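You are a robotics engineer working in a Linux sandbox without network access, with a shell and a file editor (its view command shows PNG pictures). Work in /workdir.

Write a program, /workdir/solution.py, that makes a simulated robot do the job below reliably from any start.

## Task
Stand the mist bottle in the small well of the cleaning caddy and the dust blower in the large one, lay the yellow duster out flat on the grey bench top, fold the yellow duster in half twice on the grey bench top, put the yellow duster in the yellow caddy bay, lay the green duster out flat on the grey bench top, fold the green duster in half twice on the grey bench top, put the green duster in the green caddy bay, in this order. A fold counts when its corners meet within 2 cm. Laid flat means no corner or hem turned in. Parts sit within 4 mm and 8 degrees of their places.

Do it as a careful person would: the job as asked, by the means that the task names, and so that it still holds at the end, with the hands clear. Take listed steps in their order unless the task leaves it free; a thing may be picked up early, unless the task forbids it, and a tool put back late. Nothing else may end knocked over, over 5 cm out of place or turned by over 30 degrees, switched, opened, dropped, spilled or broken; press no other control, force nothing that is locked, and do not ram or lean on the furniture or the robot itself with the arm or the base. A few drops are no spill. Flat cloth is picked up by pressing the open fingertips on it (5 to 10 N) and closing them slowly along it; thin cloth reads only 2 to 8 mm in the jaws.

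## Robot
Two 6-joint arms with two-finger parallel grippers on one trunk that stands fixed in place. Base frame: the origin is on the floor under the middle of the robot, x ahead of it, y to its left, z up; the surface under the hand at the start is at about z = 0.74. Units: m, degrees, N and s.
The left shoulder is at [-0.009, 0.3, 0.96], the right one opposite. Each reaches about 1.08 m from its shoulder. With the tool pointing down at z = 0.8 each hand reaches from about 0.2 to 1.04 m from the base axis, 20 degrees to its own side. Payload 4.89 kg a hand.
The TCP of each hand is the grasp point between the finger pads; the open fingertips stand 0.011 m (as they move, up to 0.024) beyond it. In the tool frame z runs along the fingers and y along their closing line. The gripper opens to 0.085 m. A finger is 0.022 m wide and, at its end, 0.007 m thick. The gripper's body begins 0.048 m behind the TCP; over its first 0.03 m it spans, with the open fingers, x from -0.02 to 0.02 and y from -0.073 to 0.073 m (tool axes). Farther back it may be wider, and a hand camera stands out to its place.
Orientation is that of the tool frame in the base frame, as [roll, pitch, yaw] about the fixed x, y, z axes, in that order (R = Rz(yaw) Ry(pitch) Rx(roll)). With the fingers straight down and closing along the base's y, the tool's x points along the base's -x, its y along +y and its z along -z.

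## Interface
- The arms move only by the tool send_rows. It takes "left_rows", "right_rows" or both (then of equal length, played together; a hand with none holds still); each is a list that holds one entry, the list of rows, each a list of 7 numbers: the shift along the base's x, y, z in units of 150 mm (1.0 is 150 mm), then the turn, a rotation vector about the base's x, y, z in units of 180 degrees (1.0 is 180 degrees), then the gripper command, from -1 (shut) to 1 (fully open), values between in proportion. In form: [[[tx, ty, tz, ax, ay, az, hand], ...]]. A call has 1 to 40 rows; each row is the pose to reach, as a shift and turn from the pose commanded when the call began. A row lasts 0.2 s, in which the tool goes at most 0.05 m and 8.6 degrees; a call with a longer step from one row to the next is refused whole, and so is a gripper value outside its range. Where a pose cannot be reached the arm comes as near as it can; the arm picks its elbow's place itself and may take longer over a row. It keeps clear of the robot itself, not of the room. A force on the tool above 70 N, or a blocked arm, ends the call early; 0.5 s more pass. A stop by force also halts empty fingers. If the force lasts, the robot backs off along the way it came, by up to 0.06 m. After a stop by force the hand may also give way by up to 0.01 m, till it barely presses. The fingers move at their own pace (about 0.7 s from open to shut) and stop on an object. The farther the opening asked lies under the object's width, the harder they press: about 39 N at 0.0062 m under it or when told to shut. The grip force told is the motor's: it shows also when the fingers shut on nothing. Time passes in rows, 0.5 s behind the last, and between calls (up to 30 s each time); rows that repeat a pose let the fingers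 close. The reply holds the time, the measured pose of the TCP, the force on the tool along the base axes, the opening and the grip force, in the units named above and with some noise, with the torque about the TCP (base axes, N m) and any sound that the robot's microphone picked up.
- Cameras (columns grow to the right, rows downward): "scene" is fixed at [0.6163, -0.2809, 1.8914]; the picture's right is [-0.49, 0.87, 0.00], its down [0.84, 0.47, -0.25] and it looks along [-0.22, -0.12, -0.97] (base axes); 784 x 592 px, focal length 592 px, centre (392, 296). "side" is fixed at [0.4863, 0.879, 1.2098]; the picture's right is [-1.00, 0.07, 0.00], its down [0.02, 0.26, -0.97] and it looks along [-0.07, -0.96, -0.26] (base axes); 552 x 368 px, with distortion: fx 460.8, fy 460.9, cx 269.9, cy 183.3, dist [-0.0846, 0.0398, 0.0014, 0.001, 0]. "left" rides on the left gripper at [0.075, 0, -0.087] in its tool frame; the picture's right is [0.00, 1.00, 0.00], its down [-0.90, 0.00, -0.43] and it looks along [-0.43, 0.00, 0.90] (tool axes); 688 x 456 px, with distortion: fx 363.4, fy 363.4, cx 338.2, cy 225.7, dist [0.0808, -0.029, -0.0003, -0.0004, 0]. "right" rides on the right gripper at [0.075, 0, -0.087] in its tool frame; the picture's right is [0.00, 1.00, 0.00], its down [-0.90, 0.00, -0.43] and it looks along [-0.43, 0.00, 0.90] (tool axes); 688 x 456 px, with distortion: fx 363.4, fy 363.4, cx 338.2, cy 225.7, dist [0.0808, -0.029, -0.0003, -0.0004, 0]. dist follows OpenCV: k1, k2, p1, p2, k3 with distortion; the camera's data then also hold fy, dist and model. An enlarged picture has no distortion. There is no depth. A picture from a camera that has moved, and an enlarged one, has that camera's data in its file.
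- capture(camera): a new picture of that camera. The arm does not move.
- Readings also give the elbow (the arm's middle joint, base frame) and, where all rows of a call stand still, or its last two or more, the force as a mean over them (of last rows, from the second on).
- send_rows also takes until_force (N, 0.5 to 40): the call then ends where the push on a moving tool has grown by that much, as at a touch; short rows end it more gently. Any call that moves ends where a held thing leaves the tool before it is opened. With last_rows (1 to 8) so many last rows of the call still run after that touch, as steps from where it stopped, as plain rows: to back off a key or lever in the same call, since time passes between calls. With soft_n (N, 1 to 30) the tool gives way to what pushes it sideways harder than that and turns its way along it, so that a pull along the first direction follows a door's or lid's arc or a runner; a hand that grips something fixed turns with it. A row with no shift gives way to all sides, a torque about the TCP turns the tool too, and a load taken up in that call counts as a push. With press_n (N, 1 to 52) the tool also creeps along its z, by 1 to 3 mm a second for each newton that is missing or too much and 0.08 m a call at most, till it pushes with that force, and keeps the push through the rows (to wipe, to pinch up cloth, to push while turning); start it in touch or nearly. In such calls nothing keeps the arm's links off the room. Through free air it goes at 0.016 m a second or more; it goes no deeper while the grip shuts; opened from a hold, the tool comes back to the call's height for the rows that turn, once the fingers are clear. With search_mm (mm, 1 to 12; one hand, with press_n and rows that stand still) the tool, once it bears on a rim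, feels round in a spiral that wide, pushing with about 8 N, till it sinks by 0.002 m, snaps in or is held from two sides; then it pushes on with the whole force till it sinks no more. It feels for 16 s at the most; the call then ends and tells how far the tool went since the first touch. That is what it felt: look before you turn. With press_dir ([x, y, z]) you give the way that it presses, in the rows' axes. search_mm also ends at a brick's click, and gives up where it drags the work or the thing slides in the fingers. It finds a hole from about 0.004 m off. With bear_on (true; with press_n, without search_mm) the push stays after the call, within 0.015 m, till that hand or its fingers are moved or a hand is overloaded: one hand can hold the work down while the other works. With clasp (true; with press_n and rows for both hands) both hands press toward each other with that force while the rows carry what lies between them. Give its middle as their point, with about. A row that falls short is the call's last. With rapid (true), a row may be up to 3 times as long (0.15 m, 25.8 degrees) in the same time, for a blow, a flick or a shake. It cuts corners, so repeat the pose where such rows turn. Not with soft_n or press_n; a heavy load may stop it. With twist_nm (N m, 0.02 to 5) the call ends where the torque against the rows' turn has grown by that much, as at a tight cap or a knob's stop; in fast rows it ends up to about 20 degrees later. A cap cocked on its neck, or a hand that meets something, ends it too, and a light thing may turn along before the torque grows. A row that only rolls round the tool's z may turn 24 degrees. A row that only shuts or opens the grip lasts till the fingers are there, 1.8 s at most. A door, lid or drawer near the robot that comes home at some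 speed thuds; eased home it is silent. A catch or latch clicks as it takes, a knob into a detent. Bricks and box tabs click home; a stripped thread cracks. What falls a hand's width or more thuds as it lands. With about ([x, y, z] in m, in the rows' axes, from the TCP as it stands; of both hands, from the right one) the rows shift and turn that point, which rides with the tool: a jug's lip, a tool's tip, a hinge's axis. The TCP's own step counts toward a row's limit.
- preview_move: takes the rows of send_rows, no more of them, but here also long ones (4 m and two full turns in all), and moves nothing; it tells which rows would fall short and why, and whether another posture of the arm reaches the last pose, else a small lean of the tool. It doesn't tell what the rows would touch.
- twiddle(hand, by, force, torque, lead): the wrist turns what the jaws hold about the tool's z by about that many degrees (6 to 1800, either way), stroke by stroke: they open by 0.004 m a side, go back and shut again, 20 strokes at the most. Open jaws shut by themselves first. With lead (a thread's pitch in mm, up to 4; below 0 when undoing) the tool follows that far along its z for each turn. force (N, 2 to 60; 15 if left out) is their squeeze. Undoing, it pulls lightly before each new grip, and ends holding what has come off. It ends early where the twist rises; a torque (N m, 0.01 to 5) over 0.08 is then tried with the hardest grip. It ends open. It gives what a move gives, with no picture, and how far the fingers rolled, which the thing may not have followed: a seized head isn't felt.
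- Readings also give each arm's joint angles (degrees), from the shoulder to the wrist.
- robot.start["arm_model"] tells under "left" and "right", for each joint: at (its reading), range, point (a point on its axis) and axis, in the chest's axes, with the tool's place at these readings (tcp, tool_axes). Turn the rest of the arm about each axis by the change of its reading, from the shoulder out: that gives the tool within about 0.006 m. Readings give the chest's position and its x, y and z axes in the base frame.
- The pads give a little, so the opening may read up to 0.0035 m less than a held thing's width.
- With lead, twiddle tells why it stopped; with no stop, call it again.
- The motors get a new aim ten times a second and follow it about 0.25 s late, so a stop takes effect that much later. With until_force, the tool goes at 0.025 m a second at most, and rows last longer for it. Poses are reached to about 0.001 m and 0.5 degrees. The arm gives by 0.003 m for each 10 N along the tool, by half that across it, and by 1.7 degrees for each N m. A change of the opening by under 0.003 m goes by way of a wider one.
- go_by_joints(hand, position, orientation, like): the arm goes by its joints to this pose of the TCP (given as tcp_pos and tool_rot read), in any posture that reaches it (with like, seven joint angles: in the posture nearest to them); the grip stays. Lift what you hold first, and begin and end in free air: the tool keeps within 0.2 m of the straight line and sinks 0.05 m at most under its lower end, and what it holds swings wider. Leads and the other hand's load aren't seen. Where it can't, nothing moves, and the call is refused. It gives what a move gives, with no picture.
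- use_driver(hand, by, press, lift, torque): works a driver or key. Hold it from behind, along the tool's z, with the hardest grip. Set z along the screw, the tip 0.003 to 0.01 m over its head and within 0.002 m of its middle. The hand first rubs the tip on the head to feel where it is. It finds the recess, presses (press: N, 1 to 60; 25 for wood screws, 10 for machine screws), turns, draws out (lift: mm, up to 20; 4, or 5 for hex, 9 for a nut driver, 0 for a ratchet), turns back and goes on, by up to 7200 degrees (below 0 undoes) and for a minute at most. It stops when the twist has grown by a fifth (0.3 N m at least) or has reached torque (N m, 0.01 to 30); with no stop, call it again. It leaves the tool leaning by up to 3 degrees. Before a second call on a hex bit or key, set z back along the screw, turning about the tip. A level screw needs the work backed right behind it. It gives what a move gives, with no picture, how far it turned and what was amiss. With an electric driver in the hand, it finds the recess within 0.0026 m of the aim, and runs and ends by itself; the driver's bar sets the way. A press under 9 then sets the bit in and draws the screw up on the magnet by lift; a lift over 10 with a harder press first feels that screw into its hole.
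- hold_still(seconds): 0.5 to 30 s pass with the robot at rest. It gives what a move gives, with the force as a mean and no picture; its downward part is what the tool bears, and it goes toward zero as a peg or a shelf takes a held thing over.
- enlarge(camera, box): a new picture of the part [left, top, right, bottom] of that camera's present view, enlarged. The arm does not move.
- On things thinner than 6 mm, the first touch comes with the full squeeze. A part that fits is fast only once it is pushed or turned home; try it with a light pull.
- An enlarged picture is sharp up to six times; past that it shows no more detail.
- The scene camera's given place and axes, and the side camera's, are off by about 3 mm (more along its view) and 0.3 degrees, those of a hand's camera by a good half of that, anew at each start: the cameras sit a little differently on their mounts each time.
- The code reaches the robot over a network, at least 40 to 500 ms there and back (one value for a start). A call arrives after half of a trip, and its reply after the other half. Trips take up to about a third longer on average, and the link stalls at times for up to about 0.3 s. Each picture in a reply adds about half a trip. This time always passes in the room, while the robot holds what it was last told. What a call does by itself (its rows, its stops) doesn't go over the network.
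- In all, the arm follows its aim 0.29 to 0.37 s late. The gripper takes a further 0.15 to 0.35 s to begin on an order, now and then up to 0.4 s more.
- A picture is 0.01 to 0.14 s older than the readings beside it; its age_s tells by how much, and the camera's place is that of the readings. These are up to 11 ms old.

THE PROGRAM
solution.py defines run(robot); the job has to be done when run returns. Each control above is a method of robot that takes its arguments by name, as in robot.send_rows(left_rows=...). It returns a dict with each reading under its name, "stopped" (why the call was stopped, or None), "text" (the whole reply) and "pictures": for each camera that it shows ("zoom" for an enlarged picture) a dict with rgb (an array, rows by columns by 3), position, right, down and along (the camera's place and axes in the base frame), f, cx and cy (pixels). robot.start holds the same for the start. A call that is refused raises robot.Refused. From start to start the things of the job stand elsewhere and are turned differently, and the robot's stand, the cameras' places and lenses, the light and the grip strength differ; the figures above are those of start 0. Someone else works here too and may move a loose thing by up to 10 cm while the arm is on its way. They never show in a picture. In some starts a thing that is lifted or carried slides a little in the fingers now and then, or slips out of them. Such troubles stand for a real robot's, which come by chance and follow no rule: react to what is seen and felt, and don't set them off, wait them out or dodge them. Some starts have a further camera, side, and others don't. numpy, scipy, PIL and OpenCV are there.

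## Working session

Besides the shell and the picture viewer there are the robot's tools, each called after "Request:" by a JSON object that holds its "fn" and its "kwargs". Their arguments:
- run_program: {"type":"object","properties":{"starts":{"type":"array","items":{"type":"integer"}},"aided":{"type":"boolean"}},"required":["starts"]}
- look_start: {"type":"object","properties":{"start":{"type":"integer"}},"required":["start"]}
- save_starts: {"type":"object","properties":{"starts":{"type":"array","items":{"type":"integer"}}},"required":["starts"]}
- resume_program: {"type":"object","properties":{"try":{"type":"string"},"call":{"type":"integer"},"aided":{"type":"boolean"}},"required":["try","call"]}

Start 0 reads:
time_s: 0.0
left_tcp_pos: [0.56, -0.022, 1.0163]
left_tool_rot: [180.0, 0.0, 180.0]
left_force: [-0.5, -0.5, 0.8]
left_moment: [0.02, -0.05, 0.0]
left_grip_width: 0.0854
left_finger_force: 0.0
left_joint angles: [29.9, 23.9, 0.0, 79.4, 103.3, 90.0, 29.9]
left_elbow: [0.2056, 0.3288, 1.3473]
right_tcp_pos: [0.4234, -0.5857, 1.0244]
right_tool_rot: [-179.9, 0.0, -179.9]
right_force: [0.3, 0.3, 0.0]
right_moment: [-0.03, -0.01, -0.02]
right_grip_width: 0.0852
right_finger_force: 0.0
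right_joint angles: [-44.1, -13.8, 0.0, 119.6, 105.8, 90.1, -44.2]
right_elbow: [-0.007, -0.3419, 1.3729]
chest position: [0.0001, 0.0, 0.9599]
chest axes: [[1.0, 0.0004, 0.0], [-0.0004, 1.0, 0.0], [0.0, 0.0, 1.0]]
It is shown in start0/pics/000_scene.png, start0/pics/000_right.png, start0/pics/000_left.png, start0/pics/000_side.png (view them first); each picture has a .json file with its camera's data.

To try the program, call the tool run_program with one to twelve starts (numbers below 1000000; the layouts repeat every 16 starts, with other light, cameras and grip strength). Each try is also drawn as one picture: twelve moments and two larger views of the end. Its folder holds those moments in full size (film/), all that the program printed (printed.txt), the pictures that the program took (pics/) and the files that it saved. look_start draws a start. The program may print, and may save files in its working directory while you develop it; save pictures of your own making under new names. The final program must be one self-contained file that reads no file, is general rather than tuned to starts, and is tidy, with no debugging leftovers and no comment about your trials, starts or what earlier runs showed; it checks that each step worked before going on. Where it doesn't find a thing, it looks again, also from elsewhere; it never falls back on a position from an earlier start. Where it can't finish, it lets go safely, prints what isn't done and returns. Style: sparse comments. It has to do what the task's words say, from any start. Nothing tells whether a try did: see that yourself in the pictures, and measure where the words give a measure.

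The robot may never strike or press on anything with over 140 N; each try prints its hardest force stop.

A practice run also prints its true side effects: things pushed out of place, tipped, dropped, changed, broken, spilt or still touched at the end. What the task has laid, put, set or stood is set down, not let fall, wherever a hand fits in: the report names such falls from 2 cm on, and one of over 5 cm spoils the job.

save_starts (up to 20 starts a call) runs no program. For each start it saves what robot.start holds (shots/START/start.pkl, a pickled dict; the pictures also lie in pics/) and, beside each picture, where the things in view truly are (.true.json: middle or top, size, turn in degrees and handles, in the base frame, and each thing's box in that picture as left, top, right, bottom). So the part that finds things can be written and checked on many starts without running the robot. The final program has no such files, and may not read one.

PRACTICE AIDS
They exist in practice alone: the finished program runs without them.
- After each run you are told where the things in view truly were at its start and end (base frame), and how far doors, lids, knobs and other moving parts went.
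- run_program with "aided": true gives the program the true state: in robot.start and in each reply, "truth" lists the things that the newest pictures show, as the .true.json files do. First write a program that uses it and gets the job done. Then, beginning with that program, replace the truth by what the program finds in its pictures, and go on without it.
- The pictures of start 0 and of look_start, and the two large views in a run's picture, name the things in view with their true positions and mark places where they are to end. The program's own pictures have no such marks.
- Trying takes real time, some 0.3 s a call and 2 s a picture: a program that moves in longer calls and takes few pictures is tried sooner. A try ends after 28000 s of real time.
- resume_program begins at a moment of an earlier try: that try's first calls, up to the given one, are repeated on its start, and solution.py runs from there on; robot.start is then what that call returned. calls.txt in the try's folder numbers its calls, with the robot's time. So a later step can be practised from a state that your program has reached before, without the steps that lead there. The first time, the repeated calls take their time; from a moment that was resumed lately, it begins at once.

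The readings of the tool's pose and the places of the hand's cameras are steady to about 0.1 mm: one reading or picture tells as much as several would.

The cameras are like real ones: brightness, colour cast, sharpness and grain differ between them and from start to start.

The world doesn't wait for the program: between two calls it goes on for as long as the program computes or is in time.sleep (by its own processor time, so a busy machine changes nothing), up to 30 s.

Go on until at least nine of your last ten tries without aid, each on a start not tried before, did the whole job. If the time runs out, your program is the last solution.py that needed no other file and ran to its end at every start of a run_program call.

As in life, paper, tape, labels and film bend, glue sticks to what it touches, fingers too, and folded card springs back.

```bash
cd /workdir; ls -laR . | head -50; cat start0/pics/*.json; nproc; free -g; python3 -c "import cv2, numpy, scipy; print(cv2.__version__, numpy.__version__, scipy.__version__)"; pip list 2>/dev/null
```

```text
.:
total 16
drwxr-xr-x  4 agent agent 4096 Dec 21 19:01 .
drwxr-xr-x 22 root  root  4096 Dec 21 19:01 ..
drwxr-xr-x  2 agent agent 4096 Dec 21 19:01 pics
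drwxr-xr-x  3 agent agent 4096 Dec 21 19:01 start0

./pics:
total 8
drwxr-xr-x 2 agent agent 4096 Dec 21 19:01 .
drwxr-xr-x 4 agent agent 4096 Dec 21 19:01 ..

./start0:
total 12
drwxr-xr-x 3 agent agent 4096 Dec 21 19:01 .
drwxr-xr-x 4 agent agent 4096 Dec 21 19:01 ..
drwxr-xr-x 2 agent agent 4096 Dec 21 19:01 pics

./start0/pics:
total 1536
drwxr-xr-x 2 agent agent   4096 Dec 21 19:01 .
drwxr-xr-x 3 agent agent   4096 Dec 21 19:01 ..
-rw-r--r-- 1 agent agent    275 Jan  1  1970 000_left.json
-rw-r--r-- 1 agent agent 329872 Jan  1  1970 000_left.png
-rw-r--r-- 1 agent agent    277 Jan  1  1970 000_right.json
-rw-r--r-- 1 agent agent 335225 Jan  1  1970 000_right.png
-rw-r--r-- 1 agent agent    197 Jan  1  1970 000_scene.json
-rw-r--r-- 1 agent agent 621998 Jan  1  1970 000_scene.png
-rw-r--r-- 1 agent agent    273 Jan  1  1970 000_side.json
-rw-r--r-- 1 agent agent 257181 Jan  1  1970 000_side.png
{"position": [0.4849, -0.0216, 1.104], "right": [-0.001, 1.0, -0.0011], "down": [0.9023, 0.0013, 0.4312], "along": [0.4312, -0.0005, -0.9023], "f": 363.4, "cx": 338.2, "cy": 225.7, "fy": 363.4, "dist": [0.0808, -0.029, -0.0003, -0.0004, 0], "model": "radial", "age_s": 0.028}{"position": [0.3485, -0.5855, 1.1118], "right": [-0.0015, 1.0, -0.0026], "down": [0.9021, 0.0025, 0.4316], "along": [0.4316, -0.0017, -0.9021], "f": 363.4, "cx": 338.2, "cy": 225.7, "fy": 363.4, "dist": [0.0808, -0.029, -0.0003, -0.0004, 0], "model": "radial", "age_s": 0.028}{"position": [0.6163, -0.2809, 1.8914], "right": [-0.4899, 0.8718, 0.0], "down": [0.8434, 0.474, -0.2532], "along": [-0.2207, -0.124, -0.9674], "f": 592.5, "cx": 392.0, "cy": 296.0, "age_s": 0.017}{"position": [0.4863, 0.879, 1.2098], "right": [-0.9973, 0.0731, 0.0], "down": [0.0192, 0.2613, -0.9651], "along": [-0.0706, -0.9625, -0.262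], "f": 460.8, "cx": 269.9, "cy": 183.3, "fy": 460.9, "dist": [-0.0846, 0.0398, 0.0014, 0.001, 0], "model": "radial", "age_s": 0.018}2
               total        used        free      shared  buff/cache   available
Mem:               3           0           3           0           0           3
Swap:              0           0           0
4.12.0 2.3.5 1.16.1
```

View /workdir/start0/pics/000_scene.png

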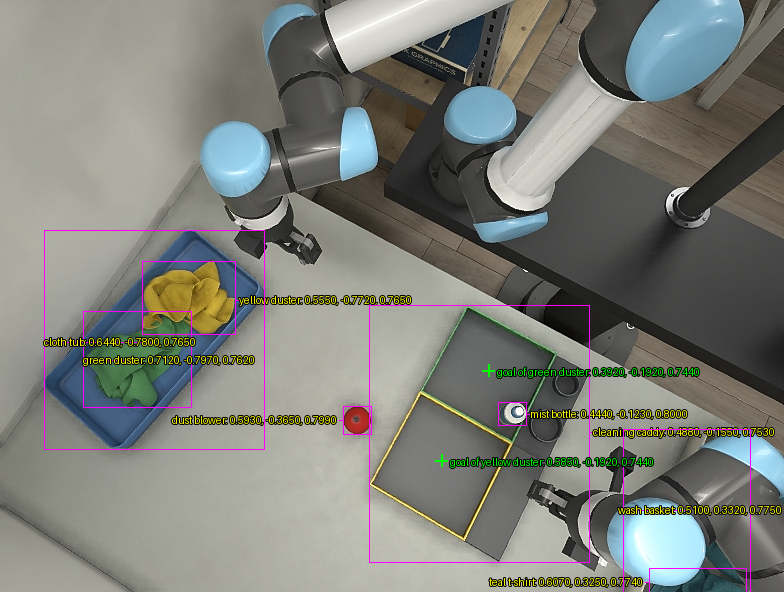

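View /workdir/start0/pics/000_right.png

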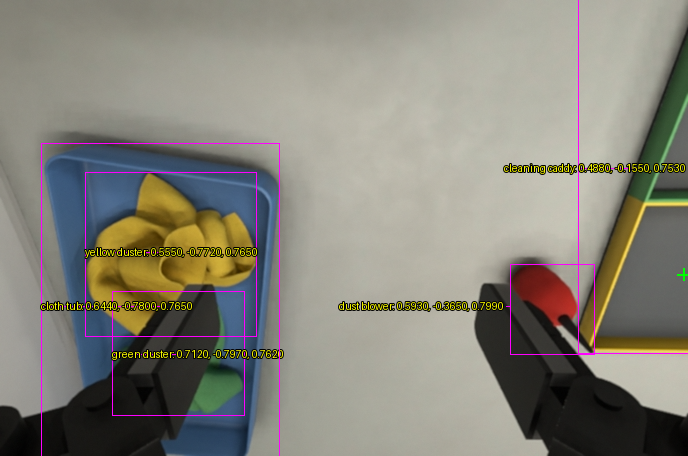

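View /workdir/start0/pics/000_left.png

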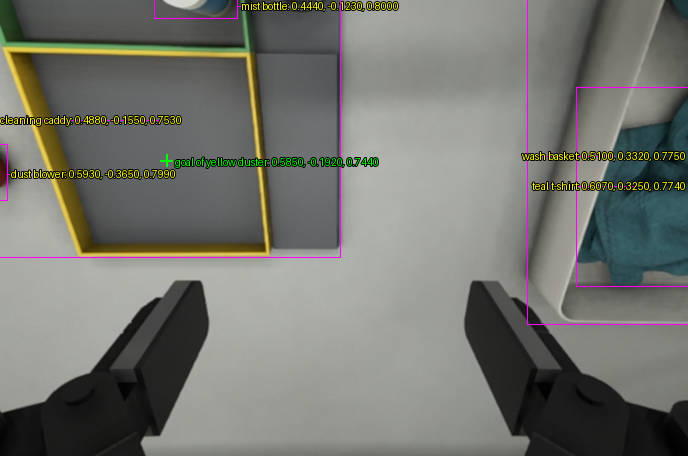

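View /workdir/start0/pics/000_side.png

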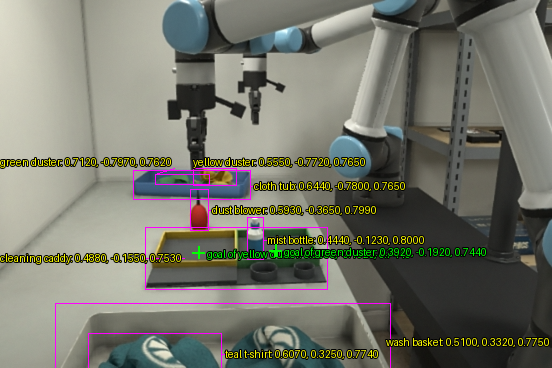

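Request:
{"fn": "save_starts", "kwargs": {"starts": [0,1,2,3,4,5,6,7,8,9,10,11,12,13,14,15]}}

```text
shots/0: start.pkl, pics/000_scene.true.json, pics/000_right.true.json, pics/000_left.true.json, pics/000_side.true.json
shots/1: start.pkl, pics/000_scene.true.json, pics/000_right.true.json, pics/000_left.true.json, pics/000_side.true.json
shots/2: start.pkl, pics/000_scene.true.json, pics/000_right.true.json, pics/000_left.true.json, pics/000_side.true.json
shots/3: start.pkl, pics/000_scene.true.json, pics/000_right.true.json, pics/000_left.true.json, pics/000_side.true.json
shots/4: start.pkl, pics/000_scene.true.json, pics/000_right.true.json, pics/000_left.true.json, pics/000_side.true.json
shots/5: start.pkl, pics/000_scene.true.json, pics/000_right.true.json, pics/000_left.true.json, pics/000_side.true.json
shots/6: start.pkl, pics/000_scene.true.json, pics/000_right.true.json, pics/000_left.true.json, pics/000_side.true.json
shots/7: start.pkl, pics/000_scene.true.json, pics/000_right.true.json, pics/000_left.true.json, pics/000_side.true.json
shots/8: start.pkl, pics/000_scene.true.json, pics/000_right.true.json, pics/000_left.true.json, pics/000_side.true.json
shots/9: start.pkl, pics/000_scene.true.json, pics/000_right.true.json, pics/000_left.true.json, pics/000_side.true.json
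shots/10: start.pkl, pics/000_scene.true.json, pics/000_right.true.json, pics/000_left.true.json, pics/000_side.true.json
shots/11: start.pkl, pics/000_scene.true.json, pics/000_right.true.json, pics/000_left.true.json, pics/000_side.true.json
shots/12: start.pkl, pics/000_scene.true.json, pics/000_right.true.json, pics/000_left.true.json, pics/000_side.true.json
shots/13: start.pkl, pics/000_scene.true.json, pics/000_right.true.json, pics/000_left.true.json, pics/000_side.true.json
shots/14: start.pkl, pics/000_scene.true.json, pics/000_right.true.json, pics/000_left.true.json, pics/000_side.true.json
shots/15: start.pkl, pics/000_scene.true.json, pics/000_right.true.json, pics/000_left.true.json, pics/000_side.true.json
```

```bash
cd /workdir; ls -R shots/0 shots/1; for f in shots/0/pics/*.true.json; do echo $f; cat $f; echo; done; python3 -c "
import pickle
d=pickle.load(open('shots/0/start.pkl','rb'))
for k,v in d.items():
    if k=='pictures':
        for c,p in v.items(): print(c,{a:(b if a!='rgb' else b.shape) for a,b in p.items()})
    else: print(k,':',v)
"
```

```text
shots/0:
pics
start.pkl

shots/0/pics:
000_left.json
000_left.png
000_left.true.json
000_right.json
000_right.png
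000_right.true.json
000_scene.json
000_scene.png
000_scene.true.json
000_side.json
000_side.png
000_side.true.json

shots/1:
pics
start.pkl

shots/1/pics:
000_left.json
000_left.png
000_left.true.json
000_right.json
000_right.png
000_right.true.json
000_scene.json
000_scene.png
000_scene.true.json
000_side.json
000_side.png
000_side.true.json
shots/0/pics/000_left.true.json
{"time_s": 0.0, "things": [{"name": "mist bottle", "centre": [0.444, -0.123, 0.8], "size": [0.037, 0.037, 0.113], "yaw": -54.0, "tilt": 0, "foot_top_z": [0.744, 0.857], "box": [154, -10, 237, 18]}, {"name": "dust blower", "centre": [0.593, -0.365, 0.799], "size": [0.05, 0.05, 0.118], "yaw": -172.0, "tilt": 0, "foot_top_z": [0.74, 0.858], "box": [-24, 144, 7, 200]}, {"name": "yellow duster", "centre": [0.555, -0.772, 0.765], "corners": [[0.461, -0.781, 0.749], [0.555, -0.851, 0.763], [0.646, -0.816, 0.771], [0.553, -0.68, 0.765]], "top_z": 0.822}, {"name": "grey bench top", "top": [0.648, -0.227, 0.74], "size": [1.385, 0.78], "yaw": -90.0}, {"name": "yellow caddy bay", "top": [0.585, -0.192, 0.744], "size": [0.188, 0.186], "yaw": -90.0}, {"name": "green duster", "centre": [0.712, -0.797, 0.762], "corners": [[0.581, -0.75, 0.771], [0.591, -0.79, 0.771], [0.752, -0.882, 0.761], [0.764, -0.722, 0.757]], "top_z": 0.796}, {"name": "green caddy bay", "top": [0.392, -0.192, 0.744], "size": [0.188, 0.186], "yaw": -90.0}, {"name": "cleaning caddy", "centre": [0.488, -0.155, 0.753], "size": [0.27, 0.39, 0.026], "yaw": -90.0, "tilt": 0, "foot_top_z": [0.74, 0.766], "box": [-19, -14, 340, 257]}, {"name": "cloth tub", "centre": [0.644, -0.78, 0.765], "size": [0.2, 0.4, 0.05], "yaw": -99.0, "tilt": 0, "foot_top_z": [0.74, 0.79]}, {"name": "teal t-shirt", "centre": [0.607, 0.325, 0.774], "corners": [[0.512, 0.304, 0.746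], [0.639, 0.219, 0.75], [0.723, 0.284, 0.754], [0.602, 0.446, 0.757]], "top_z": 0.843, "box": [576, 87, 700, 286]}, {"name": "wash basket", "centre": [0.51, 0.332, 0.775], "size": [0.28, 0.44, 0.07], "yaw": -90.0, "tilt": 0, "foot_top_z": [0.74, 0.81], "box": [527, -14, 702, 324]}]}
shots/0/pics/000_right.true.json
{"time_s": 0.0, "things": [{"name": "mist bottle", "centre": [0.444, -0.123, 0.8], "size": [0.037, 0.037, 0.113], "yaw": -54.0, "tilt": 0, "foot_top_z": [0.744, 0.857]}, {"name": "dust blower", "centre": [0.593, -0.365, 0.799], "size": [0.05, 0.05, 0.118], "yaw": -172.0, "tilt": 0, "foot_top_z": [0.74, 0.858], "box": [510, 264, 594, 354]}, {"name": "yellow duster", "centre": [0.555, -0.772, 0.765], "corners": [[0.461, -0.781, 0.749], [0.555, -0.851, 0.763], [0.646, -0.816, 0.771], [0.553, -0.68, 0.765]], "top_z": 0.822, "box": [85, 172, 256, 336]}, {"name": "grey bench top", "top": [0.648, -0.227, 0.74], "size": [1.385, 0.78], "yaw": -90.0}, {"name": "yellow caddy bay", "top": [0.585, -0.192, 0.744], "size": [0.188, 0.186], "yaw": -90.0}, {"name": "green duster", "centre": [0.712, -0.797, 0.762], "corners": [[0.581, -0.75, 0.771], [0.591, -0.79, 0.771], [0.752, -0.882, 0.761], [0.764, -0.722, 0.757]], "top_z": 0.796, "box": [112, 291, 244, 415]}, {"name": "green caddy bay", "top": [0.392, -0.192, 0.744], "size": [0.188, 0.186], "yaw": -90.0}, {"name": "cleaning caddy", "centre": [0.488, -0.155, 0.753], "size": [0.27, 0.39, 0.026], "yaw": -90.0, "tilt": 0, "foot_top_z": [0.74, 0.766], "box": [578, -12, 702, 353]}, {"name": "cloth tub", "centre": [0.644, -0.78, 0.765], "size": [0.2, 0.4, 0.05], "yaw": -99.0, "tilt": 0, "foot_top_z": [0.74, 0.79], "box": [41, 143, 279, 464]}, {"name": "teal t-shirt", "centre": [0.607, 0.325, 0.774], "corners": [[0.512, 0.304, 0.746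], [0.639, 0.219, 0.75], [0.723, 0.284, 0.754], [0.602, 0.446, 0.757]], "top_z": 0.843}, {"name": "wash basket", "centre": [0.51, 0.332, 0.775], "size": [0.28, 0.44, 0.07], "yaw": -90.0, "tilt": 0, "foot_top_z": [0.74, 0.81]}]}
shots/0/pics/000_scene.true.json
{"time_s": 0.0, "things": [{"name": "mist bottle", "centre": [0.444, -0.123, 0.8], "size": [0.037, 0.037, 0.113], "yaw": -54.0, "tilt": 0, "foot_top_z": [0.744, 0.857], "box": [498, 402, 526, 425]}, {"name": "dust blower", "centre": [0.593, -0.365, 0.799], "size": [0.05, 0.05, 0.118], "yaw": -172.0, "tilt": 0, "foot_top_z": [0.74, 0.858], "box": [343, 406, 371, 434]}, {"name": "yellow duster", "centre": [0.555, -0.772, 0.765], "corners": [[0.461, -0.781, 0.749], [0.555, -0.851, 0.763], [0.646, -0.816, 0.771], [0.553, -0.68, 0.765]], "top_z": 0.822, "box": [142, 261, 235, 334]}, {"name": "grey bench top", "top": [0.648, -0.227, 0.74], "size": [1.385, 0.78], "yaw": -90.0}, {"name": "yellow caddy bay", "top": [0.585, -0.192, 0.744], "size": [0.188, 0.186], "yaw": -90.0}, {"name": "green duster", "centre": [0.712, -0.797, 0.762], "corners": [[0.581, -0.75, 0.771], [0.591, -0.79, 0.771], [0.752, -0.882, 0.761], [0.764, -0.722, 0.757]], "top_z": 0.796, "box": [83, 311, 191, 407]}, {"name": "green caddy bay", "top": [0.392, -0.192, 0.744], "size": [0.188, 0.186], "yaw": -90.0}, {"name": "cleaning caddy", "centre": [0.488, -0.155, 0.753], "size": [0.27, 0.39, 0.026], "yaw": -90.0, "tilt": 0, "foot_top_z": [0.74, 0.766], "box": [369, 305, 589, 562]}, {"name": "cloth tub", "centre": [0.644, -0.78, 0.765], "size": [0.2, 0.4, 0.05], "yaw": -99.0, "tilt": 0, "foot_top_z": [0.74, 0.79], "box": [44, 230, 264, 449]}, {"name": "teal t-shirt", "centre": [0.607, 0.325, 0.774], "corners": [[0.512, 0.304, 0.746], [0.639, 0.219, 0.75],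 [0.723, 0.284, 0.754], [0.602, 0.446, 0.757]], "top_z": 0.843, "box": [649, 568, 746, 592]}, {"name": "wash basket", "centre": [0.51, 0.332, 0.775], "size": [0.28, 0.44, 0.07], "yaw": -90.0, "tilt": 0, "foot_top_z": [0.74, 0.81], "box": [623, 429, 750, 592]}]}
shots/0/pics/000_side.true.json
{"time_s": 0.0, "things": [{"name": "mist bottle", "centre": [0.444, -0.123, 0.8], "size": [0.037, 0.037, 0.113], "yaw": -54.0, "tilt": 0, "foot_top_z": [0.744, 0.857], "box": [247, 217, 263, 259]}, {"name": "dust blower", "centre": [0.593, -0.365, 0.799], "size": [0.05, 0.05, 0.118], "yaw": -172.0, "tilt": 0, "foot_top_z": [0.74, 0.858], "box": [190, 189, 208, 230]}, {"name": "yellow duster", "centre": [0.555, -0.772, 0.765], "corners": [[0.461, -0.781, 0.749], [0.555, -0.851, 0.763], [0.646, -0.816, 0.771], [0.553, -0.68, 0.765]], "top_z": 0.822, "box": [193, 168, 236, 185]}, {"name": "grey bench top", "top": [0.648, -0.227, 0.74], "size": [1.385, 0.78], "yaw": -90.0}, {"name": "yellow caddy bay", "top": [0.585, -0.192, 0.744], "size": [0.188, 0.186], "yaw": -90.0}, {"name": "green duster", "centre": [0.712, -0.797, 0.762], "corners": [[0.581, -0.75, 0.771], [0.591, -0.79, 0.771], [0.752, -0.882, 0.761], [0.764, -0.722, 0.757]], "top_z": 0.796, "box": [155, 174, 209, 184]}, {"name": "green caddy bay", "top": [0.392, -0.192, 0.744], "size": [0.188, 0.186], "yaw": -90.0}, {"name": "cleaning caddy", "centre": [0.488, -0.155, 0.753], "size": [0.27, 0.39, 0.026], "yaw": -90.0, "tilt": 0, "foot_top_z": [0.74, 0.766], "box": [145, 227, 327, 289]}, {"name": "cloth tub", "centre": [0.644, -0.78, 0.765], "size": [0.2, 0.4, 0.05], "yaw": -99.0, "tilt": 0, "foot_top_z": [0.74, 0.79], "box": [133, 170, 250, 199]}, {"name": "teal t-shirt", "centre": [0.607, 0.325, 0.774], "corners": [[0.512, 0.304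, 0.746], [0.639, 0.219, 0.75], [0.723, 0.284, 0.754], [0.602, 0.446, 0.757]], "top_z": 0.843, "box": [88, 333, 221, 379]}, {"name": "wash basket", "centre": [0.51, 0.332, 0.775], "size": [0.28, 0.44, 0.07], "yaw": -90.0, "tilt": 0, "foot_top_z": [0.74, 0.81], "box": [55, 303, 390, 378]}]}
stopped : None
text : time_s: 0.0
left_tcp_pos: [0.56, -0.022, 1.0163]
left_tool_rot: [180.0, 0.0, 180.0]
left_force: [-0.5, -0.5, 0.8]
left_moment: [0.02, -0.05, 0.0]
left_grip_width: 0.0854
left_finger_force: 0.0
left_joint angles: [29.9, 23.9, 0.0, 79.4, 103.3, 90.0, 29.9]
left_elbow: [0.2056, 0.3288, 1.3473]
right_tcp_pos: [0.4234, -0.5857, 1.0244]
right_tool_rot: [-179.9, 0.0, -179.9]
right_force: [0.3, 0.3, 0.0]
right_moment: [-0.03, -0.01, -0.02]
right_grip_width: 0.0852
right_finger_force: 0.0
right_joint angles: [-44.1, -13.8, 0.0, 119.6, 105.8, 90.1, -44.2]
right_elbow: [-0.007, -0.3419, 1.3729]
chest position: [0.0001, 0.0, 0.9599]
chest axes: [[1.0, 0.0004, 0.0], [-0.0004, 1.0, 0.0], [0.0, 0.0, 1.0]]
time_s : 0.0
left_tcp_pos : [0.56, -0.022, 1.0163]
left_tool_rot : [180.0, 0.0, 180.0]
left_force : [-0.5, -0.5, 0.8]
left_moment : [0.02, -0.05, 0.0]
left_grip_width : 0.0854
left_finger_force : 0.0
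left_joint angles : [29.9, 23.9, 0.0, 79.4, 103.3, 90.0, 29.9]
left_elbow : [0.2056, 0.3288, 1.3473]
right_tcp_pos : [0.4234, -0.5857, 1.0244]
right_tool_rot : [-179.9, 0.0, -179.9]
right_force : [0.3, 0.3, 0.0]
right_moment : [-0.03, -0.01, -0.02]
right_grip_width : 0.0852
right_finger_force : 0.0
right_joint angles : [-44.1, -13.8, 0.0, 119.6, 105.8, 90.1, -44.2]
right_elbow : [-0.007, -0.3419, 1.3729]
chest position : [0.0001, 0.0, 0.9599]
chest axes : [[1.0, 0.0004, 0.0], [-0.0004, 1.0, 0.0], [0.0, 0.0, 1.0]]
scene {'position': array([ 0.6163, -0.2809,  1.8914]), 'right': array([-0.4899,  0.8718,  0.    ]), 'down': array([ 0.8434,  0.474 , -0.2532]), 'along': array([-0.2207, -0.124 , -0.9674]), 'f': 592.5, 'cx': 392.0, 'cy': 296.0, 'age_s': 0.017, 'rgb': (592, 784, 3)}
right {'position': array([ 0.3485, -0.5855,  1.1118]), 'right': array([-0.0015,  1.    , -0.0026]), 'down': array([0.9021, 0.0025, 0.4316]), 'along': array([ 0.4316, -0.0017, -0.9021]), 'f': 363.4, 'cx': 338.2, 'cy': 225.7, 'fy': 363.4, 'dist': array([ 0.0808, -0.029 , -0.0003, -0.0004,  0.    ]), 'model': 'radial', 'age_s': 0.028, 'rgb': (456, 688, 3)}
left {'position': array([ 0.4849, -0.0216,  1.104 ]), 'right': array([-0.001 ,  1.    , -0.0011]), 'down': array([0.9023, 0.0013, 0.4312]), 'along': array([ 4.312e-01, -5.000e-04, -9.023e-01]), 'f': 363.4, 'cx': 338.2, 'cy': 225.7, 'fy': 363.4, 'dist': array([ 0.0808, -0.029 , -0.0003, -0.0004,  0.    ]), 'model': 'radial', 'age_s': 0.028, 'rgb': (456, 688, 3)}
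side {'position': array([0.4863, 0.879 , 1.2098]), 'right': array([-0.9973,  0.0731,  0.    ]), 'down': array([ 0.0192,  0.2613, -0.9651]), 'along': array([-0.0706, -0.9625, -0.262 ]), 'f': 460.8, 'cx': 269.9, 'cy': 183.3, 'fy': 460.9, 'dist': array([-0.0846,  0.0398,  0.0014,  0.001 ,  0.    ]), 'model': 'radial', 'age_s': 0.018, 'rgb': (368, 552, 3)}
arm_model : {'left': {'at': [29.89, 23.93, 0.0, 79.42, 103.35, 90.0, 29.91], 'range': [[-170.0, 170.0], [-95.0, 112.0], [0.0, 0.0], [2.0, 164.0], [-66.0, 273.0], [-170.0, 170.0], [-175.0, 175.0]], 'point': [[0.06, 0.42, 0.0], [-0.0088, 0.3004, 0.0], [-0.0088, 0.3004, 0.0], [0.206, 0.328, 0.3885], [0.5366, 0.1379, 0.298], [0.4733, 0.0278, 0.298], [0.56, -0.022, 0.198]], 'axis': [[0.0, 0.0, -1.0], [0.4984, 0.867, 0.0], [0.0, 0.0, 0.0], [0.4984, 0.867, 0.0], [-0.4984, -0.867, 0.0], [0.867, -0.4984, 0.0], [0.0, 0.0, 1.0]], 'slides': [False, False, False, False, False, False, False], 'tcp': [0.56, -0.022, 0.056], 'tool_axes': [[-1.0, -0.0004, 0.0], [-0.0004, 1.0, 0.0], [0.0, 0.0, -1.0]]}, 'right': {'at': [-44.13, -13.81, 0.0, 119.56, 105.85, 90.05, -44.2], 'range': [[-170.0, 170.0], [-95.0, 112.0], [0.0, 0.0], [2.0, 164.0], [-66.0, 273.0], [-170.0, 170.0], [-175.0, 175.0]], 'point': [[0.06, -0.42, 0.0], [0.1561, -0.321, 0.0], [0.1561, -0.321, 0.0], [-0.0079, -0.3444, 0.4127], [0.2629, -0.6071, 0.3063], [0.3513, -0.5159, 0.3063], [0.4231, -0.5857, 0.2064]], 'axis': [[0.0, 0.0, 1.0], [0.6963, 0.7177, 0.0], [0.0, 0.0, 0.0], [0.6963, 0.7177, 0.0], [-0.6963, -0.7177, 0.0], [-0.7177, 0.6963, -0.0016], [0.0005, -0.0018, -1.0]], 'slides': [False, False, False, False, False, False, False], 'tcp': [0.4232, -0.586, 0.0644], 'tool_axes': [[-1.0, -0.0011, -0.0005], [-0.0011, 1.0, -0.0018], [0.0005, -0.0018, -1.0]]}}
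```

```bash
cd /workdir; mkdir -p dev; cat > dev/montage.py <<'E'
import sys, cv2, numpy as np
def montage(files, out, cols=3, scale=1.0, labels=None):
    ims=[]
    for i,f in enumerate(files):
        im=cv2.imread(f) if isinstance(f,str) else f.copy()
        im=cv2.resize(im,None,fx=scale,fy=scale,interpolation=cv2.INTER_AREA if scale<1 else cv2.INTER_CUBIC)
        lab=labels[i] if labels else (f[-26:] if isinstance(f,str) else str(i))
        cv2.putText(im,lab,(4,14),0,0.5,(255,0,255),1)
        ims.append(im)
    h=max(i.shape[0] for i in ims); w=max(i.shape[1] for i in ims)
    rows=(len(ims)+cols-1)//cols
    M=np.zeros((rows*h,cols*w,3),np.uint8)
    for i,im in enumerate(ims):
        r,c=divmod(i,cols); M[r*h:r*h+im.shape[0],c*w:c*w+im.shape[1]]=im
    cv2.imwrite(out,M)
if __name__=='__main__':
    montage(sys.argv[4:],sys.argv[1],int(sys.argv[2]),float(sys.argv[3]))
E
python3 dev/montage.py /tmp/m0.png 3 0.75 shots/{0..8}/pics/000_scene.png;python3 dev/montage.py /tmp/m1.png 3 0.75 shots/{9..15}/pics/000_scene.png
python3 - <<'E'
import json,pickle
for s in range(16):
    t=json.load(open(f'shots/{s}/pics/000_scene.true.json'))['things']
    d=pickle.load(open(f'shots/{s}/start.pkl','rb'))
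    print('---',s,list(d['pictures']),d['left_tcp_pos'],d['right_tcp_pos'],d['chest position'],d['chest axes'][0], d['pictures']['scene']['position'],d['pictures']['scene']['along'],d['pictures']['scene']['f'],d['pictures']['scene']['rgb'].shape)
    for x in t:
        if 'duster' in x['name'] or 'shirt' in x['name']: print('  ',x['name'],x.get('centre'),x.get('top_z'));continue
        print('  ',x['name'],x.get('centre',x.get('top')),x.get('size'),x.get('yaw'),x.get('tilt',''))
E
```

```text
--- 0 ['scene', 'right', 'left', 'side'] [0.56, -0.022, 1.0163] [0.4234, -0.5857, 1.0244] [0.0001, 0.0, 0.9599] [1.0, 0.0004, 0.0] [ 0.6163 -0.2809  1.8914] [-0.2207 -0.124  -0.9674] 592.5 (592, 784, 3)
   mist bottle [0.444, -0.123, 0.8] [0.037, 0.037, 0.113] -54.0 0
   dust blower [0.593, -0.365, 0.799] [0.05, 0.05, 0.118] -172.0 0
   yellow duster [0.555, -0.772, 0.765] 0.822
   grey bench top [0.648, -0.227, 0.74] [1.385, 0.78] -90.0 
   yellow caddy bay [0.585, -0.192, 0.744] [0.188, 0.186] -90.0 
   green duster [0.712, -0.797, 0.762] 0.796
   green caddy bay [0.392, -0.192, 0.744] [0.188, 0.186] -90.0 
   cleaning caddy [0.488, -0.155, 0.753] [0.27, 0.39, 0.026] -90.0 0
   cloth tub [0.644, -0.78, 0.765] [0.2, 0.4, 0.05] -99.0 0
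   teal t-shirt [0.607, 0.325, 0.774] 0.843
   wash basket [0.51, 0.332, 0.775] [0.28, 0.44, 0.07] -90.0 0
--- 1 ['scene', 'right', 'left', 'side'] [0.4671, -0.0826, 1.0351] [0.403, -0.4375, 1.0629] [0.0001, -0.0001, 0.96] [1.0, 0.0004, 0.0] [ 0.3745 -0.2291  1.9907] [-0.0018 -0.1175 -0.9931] 501.7 (592, 784, 3)
   mist bottle [0.609, 0.066, 0.796] [0.037, 0.037, 0.113] -149.0 0
   dust blower [0.565, -0.307, 0.799] [0.05, 0.05, 0.118] -22.0 0
   yellow duster [0.36, -0.687, 0.765] 0.822
   grey bench top [0.598, -0.177, 0.74] [1.385, 0.78] -90.0 
   yellow caddy bay [0.535, -0.142, 0.744] [0.188, 0.186] -90.0 
   green duster [0.517, -0.659, 0.762] 0.796
   green caddy bay [0.342, -0.142, 0.744] [0.188, 0.186] -90.0 
   cleaning caddy [0.438, -0.105, 0.753] [0.27, 0.39, 0.026] -90.0 0
   cloth tub [0.446, -0.666, 0.765] [0.2, 0.4, 0.05] -80.0 0
--- 2 ['scene', 'right', 'left', 'side'] [0.5584, -0.0472, 1.0643] [0.3978, -0.5395, 1.0529] [0.0001, -0.0001, 0.96] [1.0, 0.0004, 0.0] [ 0.468  -0.3436  1.9289] [-0.1177 -0.0401 -0.9922] 659.4 (592, 784, 3)
   mist bottle [0.577, -0.19, 0.8] [0.037, 0.037, 0.113] 116.0 0
   dust blower [0.449, 0.076, 0.799] [0.05, 0.05, 0.118] 167.0 0
   yellow duster [0.668, -0.475, 0.765] 0.822
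   grey bench top [0.598, -0.177, 0.74] [1.385, 0.78] -90.0 
   yellow caddy bay [0.535, -0.142, 0.744] [0.188, 0.186] -90.0 
   green duster [0.513, -0.439, 0.762] 0.796
   green caddy bay [0.342, -0.142, 0.744] [0.188, 0.186] -90.0 
   cleaning caddy [0.438, -0.105, 0.753] [0.27, 0.39, 0.026] -90.0 0
   cloth tub [0.58, -0.46, 0.765] [0.2, 0.4, 0.05] 77.0 0
--- 3 ['scene', 'right', 'left', 'side'] [0.556, -0.0713, 1.0366] [0.3376, -0.5079, 1.0101] [0.0, -0.0001, 0.9599] [1.0, 0.0004, 0.0] [ 0.4651 -0.5671  1.9854] [-0.046   0.1164 -0.9921] 437.6 (592, 784, 3)
   mist bottle [0.415, 0.122, 0.758] [0.037, 0.037, 0.113] -88.0 90
   dust blower [0.696, -0.403, 0.799] [0.05, 0.05, 0.118] -126.0 0
   yellow duster [0.513, -0.762, 0.765] 0.822
   grey bench top [0.648, -0.277, 0.74] [1.385, 0.78] -90.0 
   yellow caddy bay [0.585, -0.242, 0.744] [0.188, 0.186] -90.0 
   green duster [0.67, -0.733, 0.762] 0.796
   green caddy bay [0.392, -0.242, 0.744] [0.188, 0.186] -90.0 
   cleaning caddy [0.488, -0.205, 0.753] [0.27, 0.39, 0.026] -90.0 0
   cloth tub [0.599, -0.74, 0.765] [0.2, 0.4, 0.05] -80.0 0
   teal t-shirt [0.607, 0.275, 0.774] 0.843
--- 4 ['scene', 'right', 'left', 'side'] [0.5606, -0.0067, 1.0576] [0.4725, -0.5062, 1.0157] [0.0001, 0.0001, 0.96] [1.0, 0.0004, 0.0] [ 0.7866 -0.4959  1.8389] [-0.3465  0.0263 -0.9377] 698.1 (592, 784, 3)
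   mist bottle [0.456, -0.312, 0.796] [0.037, 0.037, 0.113] -171.0 0
   dust blower [0.534, -0.043, 0.811] [0.05, 0.05, 0.118] 86.0 0
   yellow duster [0.534, -0.71, 0.765] 0.822
   grey bench top [0.648, -0.227, 0.74] [1.385, 0.78] -90.0 
   yellow caddy bay [0.585, -0.192, 0.744] [0.188, 0.186] -90.0 
   green duster [0.689, -0.746, 0.762] 0.796
   green caddy bay [0.392, -0.192, 0.744] [0.188, 0.186] -90.0 
   cleaning caddy [0.488, -0.155, 0.753] [0.27, 0.39, 0.026] -90.0 0
   cloth tub [0.622, -0.724, 0.765] [0.2, 0.4, 0.05] -103.0 0
   teal t-shirt [0.607, 0.325, 0.774] 0.843
--- 5 ['scene', 'right', 'left', 'side'] [0.4351, 0.4397, 1.0923] [0.4318, -0.4673, 1.0018] [-0.0001, 0.0001, 0.9599] [1.0, 0.0004, 0.0] [ 0.1271 -0.2557  2.0464] [ 0.2383 -0.1264 -0.9629] 736.4 (592, 784, 3)
   mist bottle [0.558, -0.309, 0.796] [0.037, 0.037, 0.113] 147.0 0
   dust blower [0.719, -0.031, 0.799] [0.05, 0.05, 0.118] 134.0 0
   yellow duster [0.538, -0.776, 0.765] 0.822
   grey bench top [0.648, -0.227, 0.74] [1.385, 0.78] -90.0 
   yellow caddy bay [0.585, -0.192, 0.744] [0.188, 0.186] -90.0 
   green duster [0.695, -0.802, 0.762] 0.796
   green caddy bay [0.392, -0.192, 0.744] [0.188, 0.186] -90.0 
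   teal t-shirt [0.413, 0.34, 0.774] 0.843
   wash basket [0.51, 0.332, 0.775] [0.28, 0.44, 0.07] -90.0 0
   teal t-shirt [0.607, 0.325, 0.774] 0.843
   cleaning caddy [0.488, -0.155, 0.753] [0.27, 0.39, 0.026] -90.0 0
   cloth tub [0.626, -0.785, 0.765] [0.2, 0.4, 0.05] -100.0 0
--- 6 ['scene', 'right', 'left', 'side'] [0.5543, -0.0815, 1.0055] [0.4327, -0.6658, 1.0533] [0.0, 0.0001, 0.9602] [1.0, 0.0, 0.0] [0.3129 0.0042 1.861 ] [ 0.0679 -0.29   -0.9546] 483.0 (592, 784, 3)
   mist bottle [0.475, -0.026, 0.8] [0.037, 0.037, 0.113] -90.0 0
   dust blower [0.513, 0.097, 0.811] [0.05, 0.05, 0.118] -49.0 0
   yellow duster [0.459, -0.617, 0.765] 0.822
   grey bench top [0.598, -0.077, 0.74] [1.385, 0.78] -90.0 
   yellow caddy bay [0.535, -0.042, 0.744] [0.188, 0.186] -90.0 
   green duster [0.617, -0.629, 0.762] 0.796
   green caddy bay [0.342, -0.042, 0.744] [0.188, 0.186] -90.0 
   cleaning caddy [0.438, -0.005, 0.753] [0.27, 0.39, 0.026] -90.0 0
   cloth tub [0.547, -0.618, 0.765] [0.2, 0.4, 0.05] -94.0 0
--- 7 ['scene', 'right', 'left', 'side'] [0.4729, -0.0337, 1.1082] [0.4635, -0.489, 1.0505] [-0.0001, 0.0, 0.96] [1.0, 0.0004, 0.0] [ 0.566  -0.4753  2.2482] [-0.1057  0.0172 -0.9943] 813.3 (592, 784, 3)
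   mist bottle [0.449, -0.263, 0.8] [0.037, 0.037, 0.113] -133.0 0
   dust blower [0.639, -0.169, 0.803] [0.05, 0.05, 0.118] -139.0 0
   yellow duster [0.427, -0.679, 0.765] 0.822
   grey bench top [0.648, -0.227, 0.74] [1.385, 0.78] -90.0 
   yellow caddy bay [0.585, -0.192, 0.744] [0.188, 0.186] -90.0 
   green duster [0.58, -0.724, 0.762] 0.796
   green caddy bay [0.392, -0.192, 0.744] [0.188, 0.186] -90.0 
   cloth tub [0.514, -0.698, 0.765] [0.2, 0.4, 0.05] -107.0 0
   cleaning caddy [0.488, -0.155, 0.753] [0.27, 0.39, 0.026] -90.0 0
--- 8 ['scene', 'right', 'left', 'side'] [0.4743, -0.0067, 1.0995] [0.4405, -0.4622, 1.0401] [0.0002, -0.0001, 0.9601] [1.0, 0.0004, 0.0] [ 0.272 -0.439  2.234] [ 0.099   0.0568 -0.9935] 813.3 (592, 784, 3)
   mist bottle [0.517, -0.134, 0.8] [0.037, 0.037, 0.113] 155.0 0
   dust blower [0.668, -0.021, 0.799] [0.05, 0.05, 0.118] 45.0 0
   yellow duster [0.399, -0.525, 0.765] 0.822
   grey bench top [0.598, -0.177, 0.74] [1.385, 0.78] -90.0 
   yellow caddy bay [0.535, -0.142, 0.744] [0.188, 0.186] -90.0 
   green duster [0.555, -0.555, 0.762] 0.796
   green caddy bay [0.342, -0.142, 0.744] [0.188, 0.186] -90.0 
   cloth tub [0.487, -0.536, 0.765] [0.2, 0.4, 0.05] -101.0 0
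   cleaning caddy [0.438, -0.105, 0.753] [0.27, 0.39, 0.026] -90.0 0
--- 9 ['scene', 'right', 'left', 'side'] [0.471, -0.0562, 1.1082] [0.469, -0.5241, 1.0955] [0.0001, 0.0001, 0.96] [1.0, 0.0004, 0.0] [ 0.5092 -0.3716  1.8976] [-0.1211 -0.0598 -0.9908] 627.2 (592, 784, 3)
   mist bottle [0.433, -0.238, 0.8] [0.037, 0.037, 0.113] -162.0 0
   dust blower [0.545, -0.214, 0.803] [0.05, 0.05, 0.118] 72.0 0
   yellow duster [0.646, -0.594, 0.765] 0.822
   grey bench top [0.648, -0.227, 0.74] [1.385, 0.78] -90.0 
   yellow caddy bay [0.585, -0.192, 0.744] [0.188, 0.186] -90.0 
   green duster [0.489, -0.569, 0.762] 0.796
   green caddy bay [0.392, -0.192, 0.744] [0.188, 0.186] -90.0 
   cloth tub [0.558, -0.586, 0.765] [0.2, 0.4, 0.05] 81.0 0
   cleaning caddy [0.488, -0.155, 0.753] [0.27, 0.39, 0.026] -90.0 0
--- 10 ['scene', 'right', 'left', 'side'] [0.5596, -0.0316, 1.0454] [0.434, -0.6155, 1.007] [0.0, -0.0, 0.9599] [1.0, 0.0004, 0.0] [ 0.516  -0.1723  2.2531] [-0.0725 -0.0485 -0.9962] 744.4 (592, 784, 3)
   mist bottle [0.432, -0.196, 0.796] [0.037, 0.037, 0.113] -65.0 0
   dust blower [0.66, 0.138, 0.799] [0.05, 0.05, 0.118] -106.0 0
   yellow duster [0.366, -0.531, 0.765] 0.822
   grey bench top [0.598, -0.077, 0.74] [1.385, 0.78] -90.0 
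   yellow caddy bay [0.535, -0.042, 0.744] [0.188, 0.186] -90.0 
   green duster [0.523, -0.553, 0.762] 0.796
   green caddy bay [0.342, -0.042, 0.744] [0.188, 0.186] -90.0 
   cloth tub [0.454, -0.537, 0.765] [0.2, 0.4, 0.05] -98.0 0
   cleaning caddy [0.438, -0.005, 0.753] [0.27, 0.39, 0.026] -90.0 0
--- 11 ['scene', 'right', 'left', 'side'] [0.5599, -0.026, 1.0231] [0.483, -0.5686, 1.0315] [0.0001, 0.0004, 0.96] [1.0, 0.0004, 0.0] [ 0.5678 -0.5768  2.3028] [-0.0796  0.1452 -0.9862] 661.3 (592, 784, 3)
   mist bottle [0.6, 0.062, 0.796] [0.037, 0.037, 0.113] 178.0 0
   dust blower [0.528, 0.019, 0.811] [0.05, 0.05, 0.118] 148.0 0
   yellow duster [0.342, -0.656, 0.765] 0.822
   grey bench top [0.598, -0.177, 0.74] [1.385, 0.78] -90.0 
   yellow caddy bay [0.535, -0.142, 0.744] [0.188, 0.186] -90.0 
   green duster [0.5, -0.671, 0.762] 0.796
   green caddy bay [0.342, -0.142, 0.744] [0.188, 0.186] -90.0 
   cloth tub [0.431, -0.658, 0.765] [0.2, 0.4, 0.05] -95.0 0
   cleaning caddy [0.438, -0.105, 0.753] [0.27, 0.39, 0.026] -90.0 0
--- 12 ['scene', 'right', 'left', 'side'] [0.5592, -0.0386, 1.0423] [0.4281, -0.595, 1.0167] [-0.0, 0.0002, 0.9601] [1.0, 0.0, 0.0] [ 0.3715 -0.511   1.9306] [ 0.0049  0.2343 -0.9721] 481.2 (592, 784, 3)
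   mist bottle [0.425, 0.108, 0.766] [0.037, 0.037, 0.113] -68.0 82
   dust blower [0.509, 0.191, 0.799] [0.05, 0.05, 0.118] 46.0 0
   yellow duster [0.595, -0.363, 0.765] 0.822
   grey bench top [0.598, -0.077, 0.74] [1.385, 0.78] -90.0 
   yellow caddy bay [0.534, -0.042, 0.744] [0.188, 0.186] -90.0 
   green duster [0.438, -0.389, 0.762] 0.796
   green caddy bay [0.341, -0.042, 0.744] [0.188, 0.186] -90.0 
   cleaning caddy [0.438, -0.005, 0.753] [0.27, 0.39, 0.026] -90.0 0
   cloth tub [0.508, -0.383, 0.765] [0.2, 0.4, 0.05] 99.0 0
--- 13 ['scene', 'right', 'left', 'side'] [0.5582, -0.0511, 1.0405] [0.4552, -0.6181, 1.073] [-0.0, -0.0001, 0.96] [1.0, 0.0, 0.0] [ 0.5325 -0.401   1.982 ] [-0.1347  0.0074 -0.9909] 567.2 (592, 784, 3)
   mist bottle [0.449, -0.049, 0.796] [0.037, 0.037, 0.113] 102.0 0
   dust blower [0.649, -0.386, 0.799] [0.05, 0.05, 0.118] -50.0 0
   yellow duster [0.649, -0.582, 0.765] 0.822
   grey bench top [0.648, -0.277, 0.74] [1.385, 0.78] -90.0 
   yellow caddy bay [0.585, -0.242, 0.744] [0.188, 0.186] -90.0 
   green duster [0.492, -0.611, 0.762] 0.796
   green caddy bay [0.392, -0.242, 0.744] [0.188, 0.186] -90.0 
   cleaning caddy [0.488, -0.205, 0.753] [0.27, 0.39, 0.026] -90.0 0
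   cloth tub [0.563, -0.604, 0.765] [0.2, 0.4, 0.05] 101.0 0
   teal t-shirt [0.607, 0.274, 0.774] 0.843
   wash basket [0.51, 0.282, 0.775] [0.28, 0.44, 0.07] -90.0 0
--- 14 ['scene', 'right', 'left', 'side'] [0.4723, -0.0416, 1.1087] [0.3913, -0.549, 1.0839] [-0.0001, 0.0001, 0.9597] [1.0, 0.0004, 0.0] [ 0.6062 -0.5456  1.8832] [-0.1827  0.0772 -0.9801] 593.1 (592, 784, 3)
   mist bottle [0.604, -0.214, 0.8] [0.037, 0.037, 0.113] -43.0 0
   dust blower [0.656, -0.367, 0.799] [0.05, 0.05, 0.118] -107.0 0
   yellow duster [0.396, -0.7, 0.765] 0.822
   grey bench top [0.648, -0.227, 0.74] [1.385, 0.78] -90.0 
   yellow caddy bay [0.585, -0.192, 0.744] [0.188, 0.186] -90.0 
   green duster [0.555, -0.683, 0.762] 0.796
   green caddy bay [0.392, -0.192, 0.744] [0.188, 0.186] -90.0 
   cloth tub [0.484, -0.685, 0.765] [0.2, 0.4, 0.05] -84.0 0
   cleaning caddy [0.488, -0.155, 0.753] [0.27, 0.39, 0.026] -90.0 0
--- 15 ['scene', 'right', 'left', 'side'] [0.6106, -0.0164, 0.9991] [0.3884, -0.5735, 1.1002] [0.0001, 0.0, 0.96] [1.0, 0.0004, 0.0] [ 0.2954 -0.3422  2.2998] [ 0.095  -0.0255 -0.9951] 813.3 (592, 784, 3)
   mist bottle [0.458, -0.159, 0.8] [0.037, 0.037, 0.113] -90.0 0
   dust blower [0.64, 0.056, 0.76] [0.05, 0.05, 0.118] -149.0 97
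   yellow duster [0.568, -0.743, 0.765] 0.822
   grey bench top [0.648, -0.227, 0.74] [1.385, 0.78] -90.0 
   yellow caddy bay [0.585, -0.192, 0.744] [0.188, 0.186] -90.0 
   green duster [0.724, -0.774, 0.762] 0.796
   green caddy bay [0.392, -0.192, 0.744] [0.188, 0.186] -90.0 
   cleaning caddy [0.488, -0.155, 0.753] [0.27, 0.39, 0.026] -90.0 0
   teal t-shirt [0.607, 0.325, 0.774] 0.843
   wash basket [0.51, 0.332, 0.775] [0.28, 0.44, 0.07] -90.0 0
```

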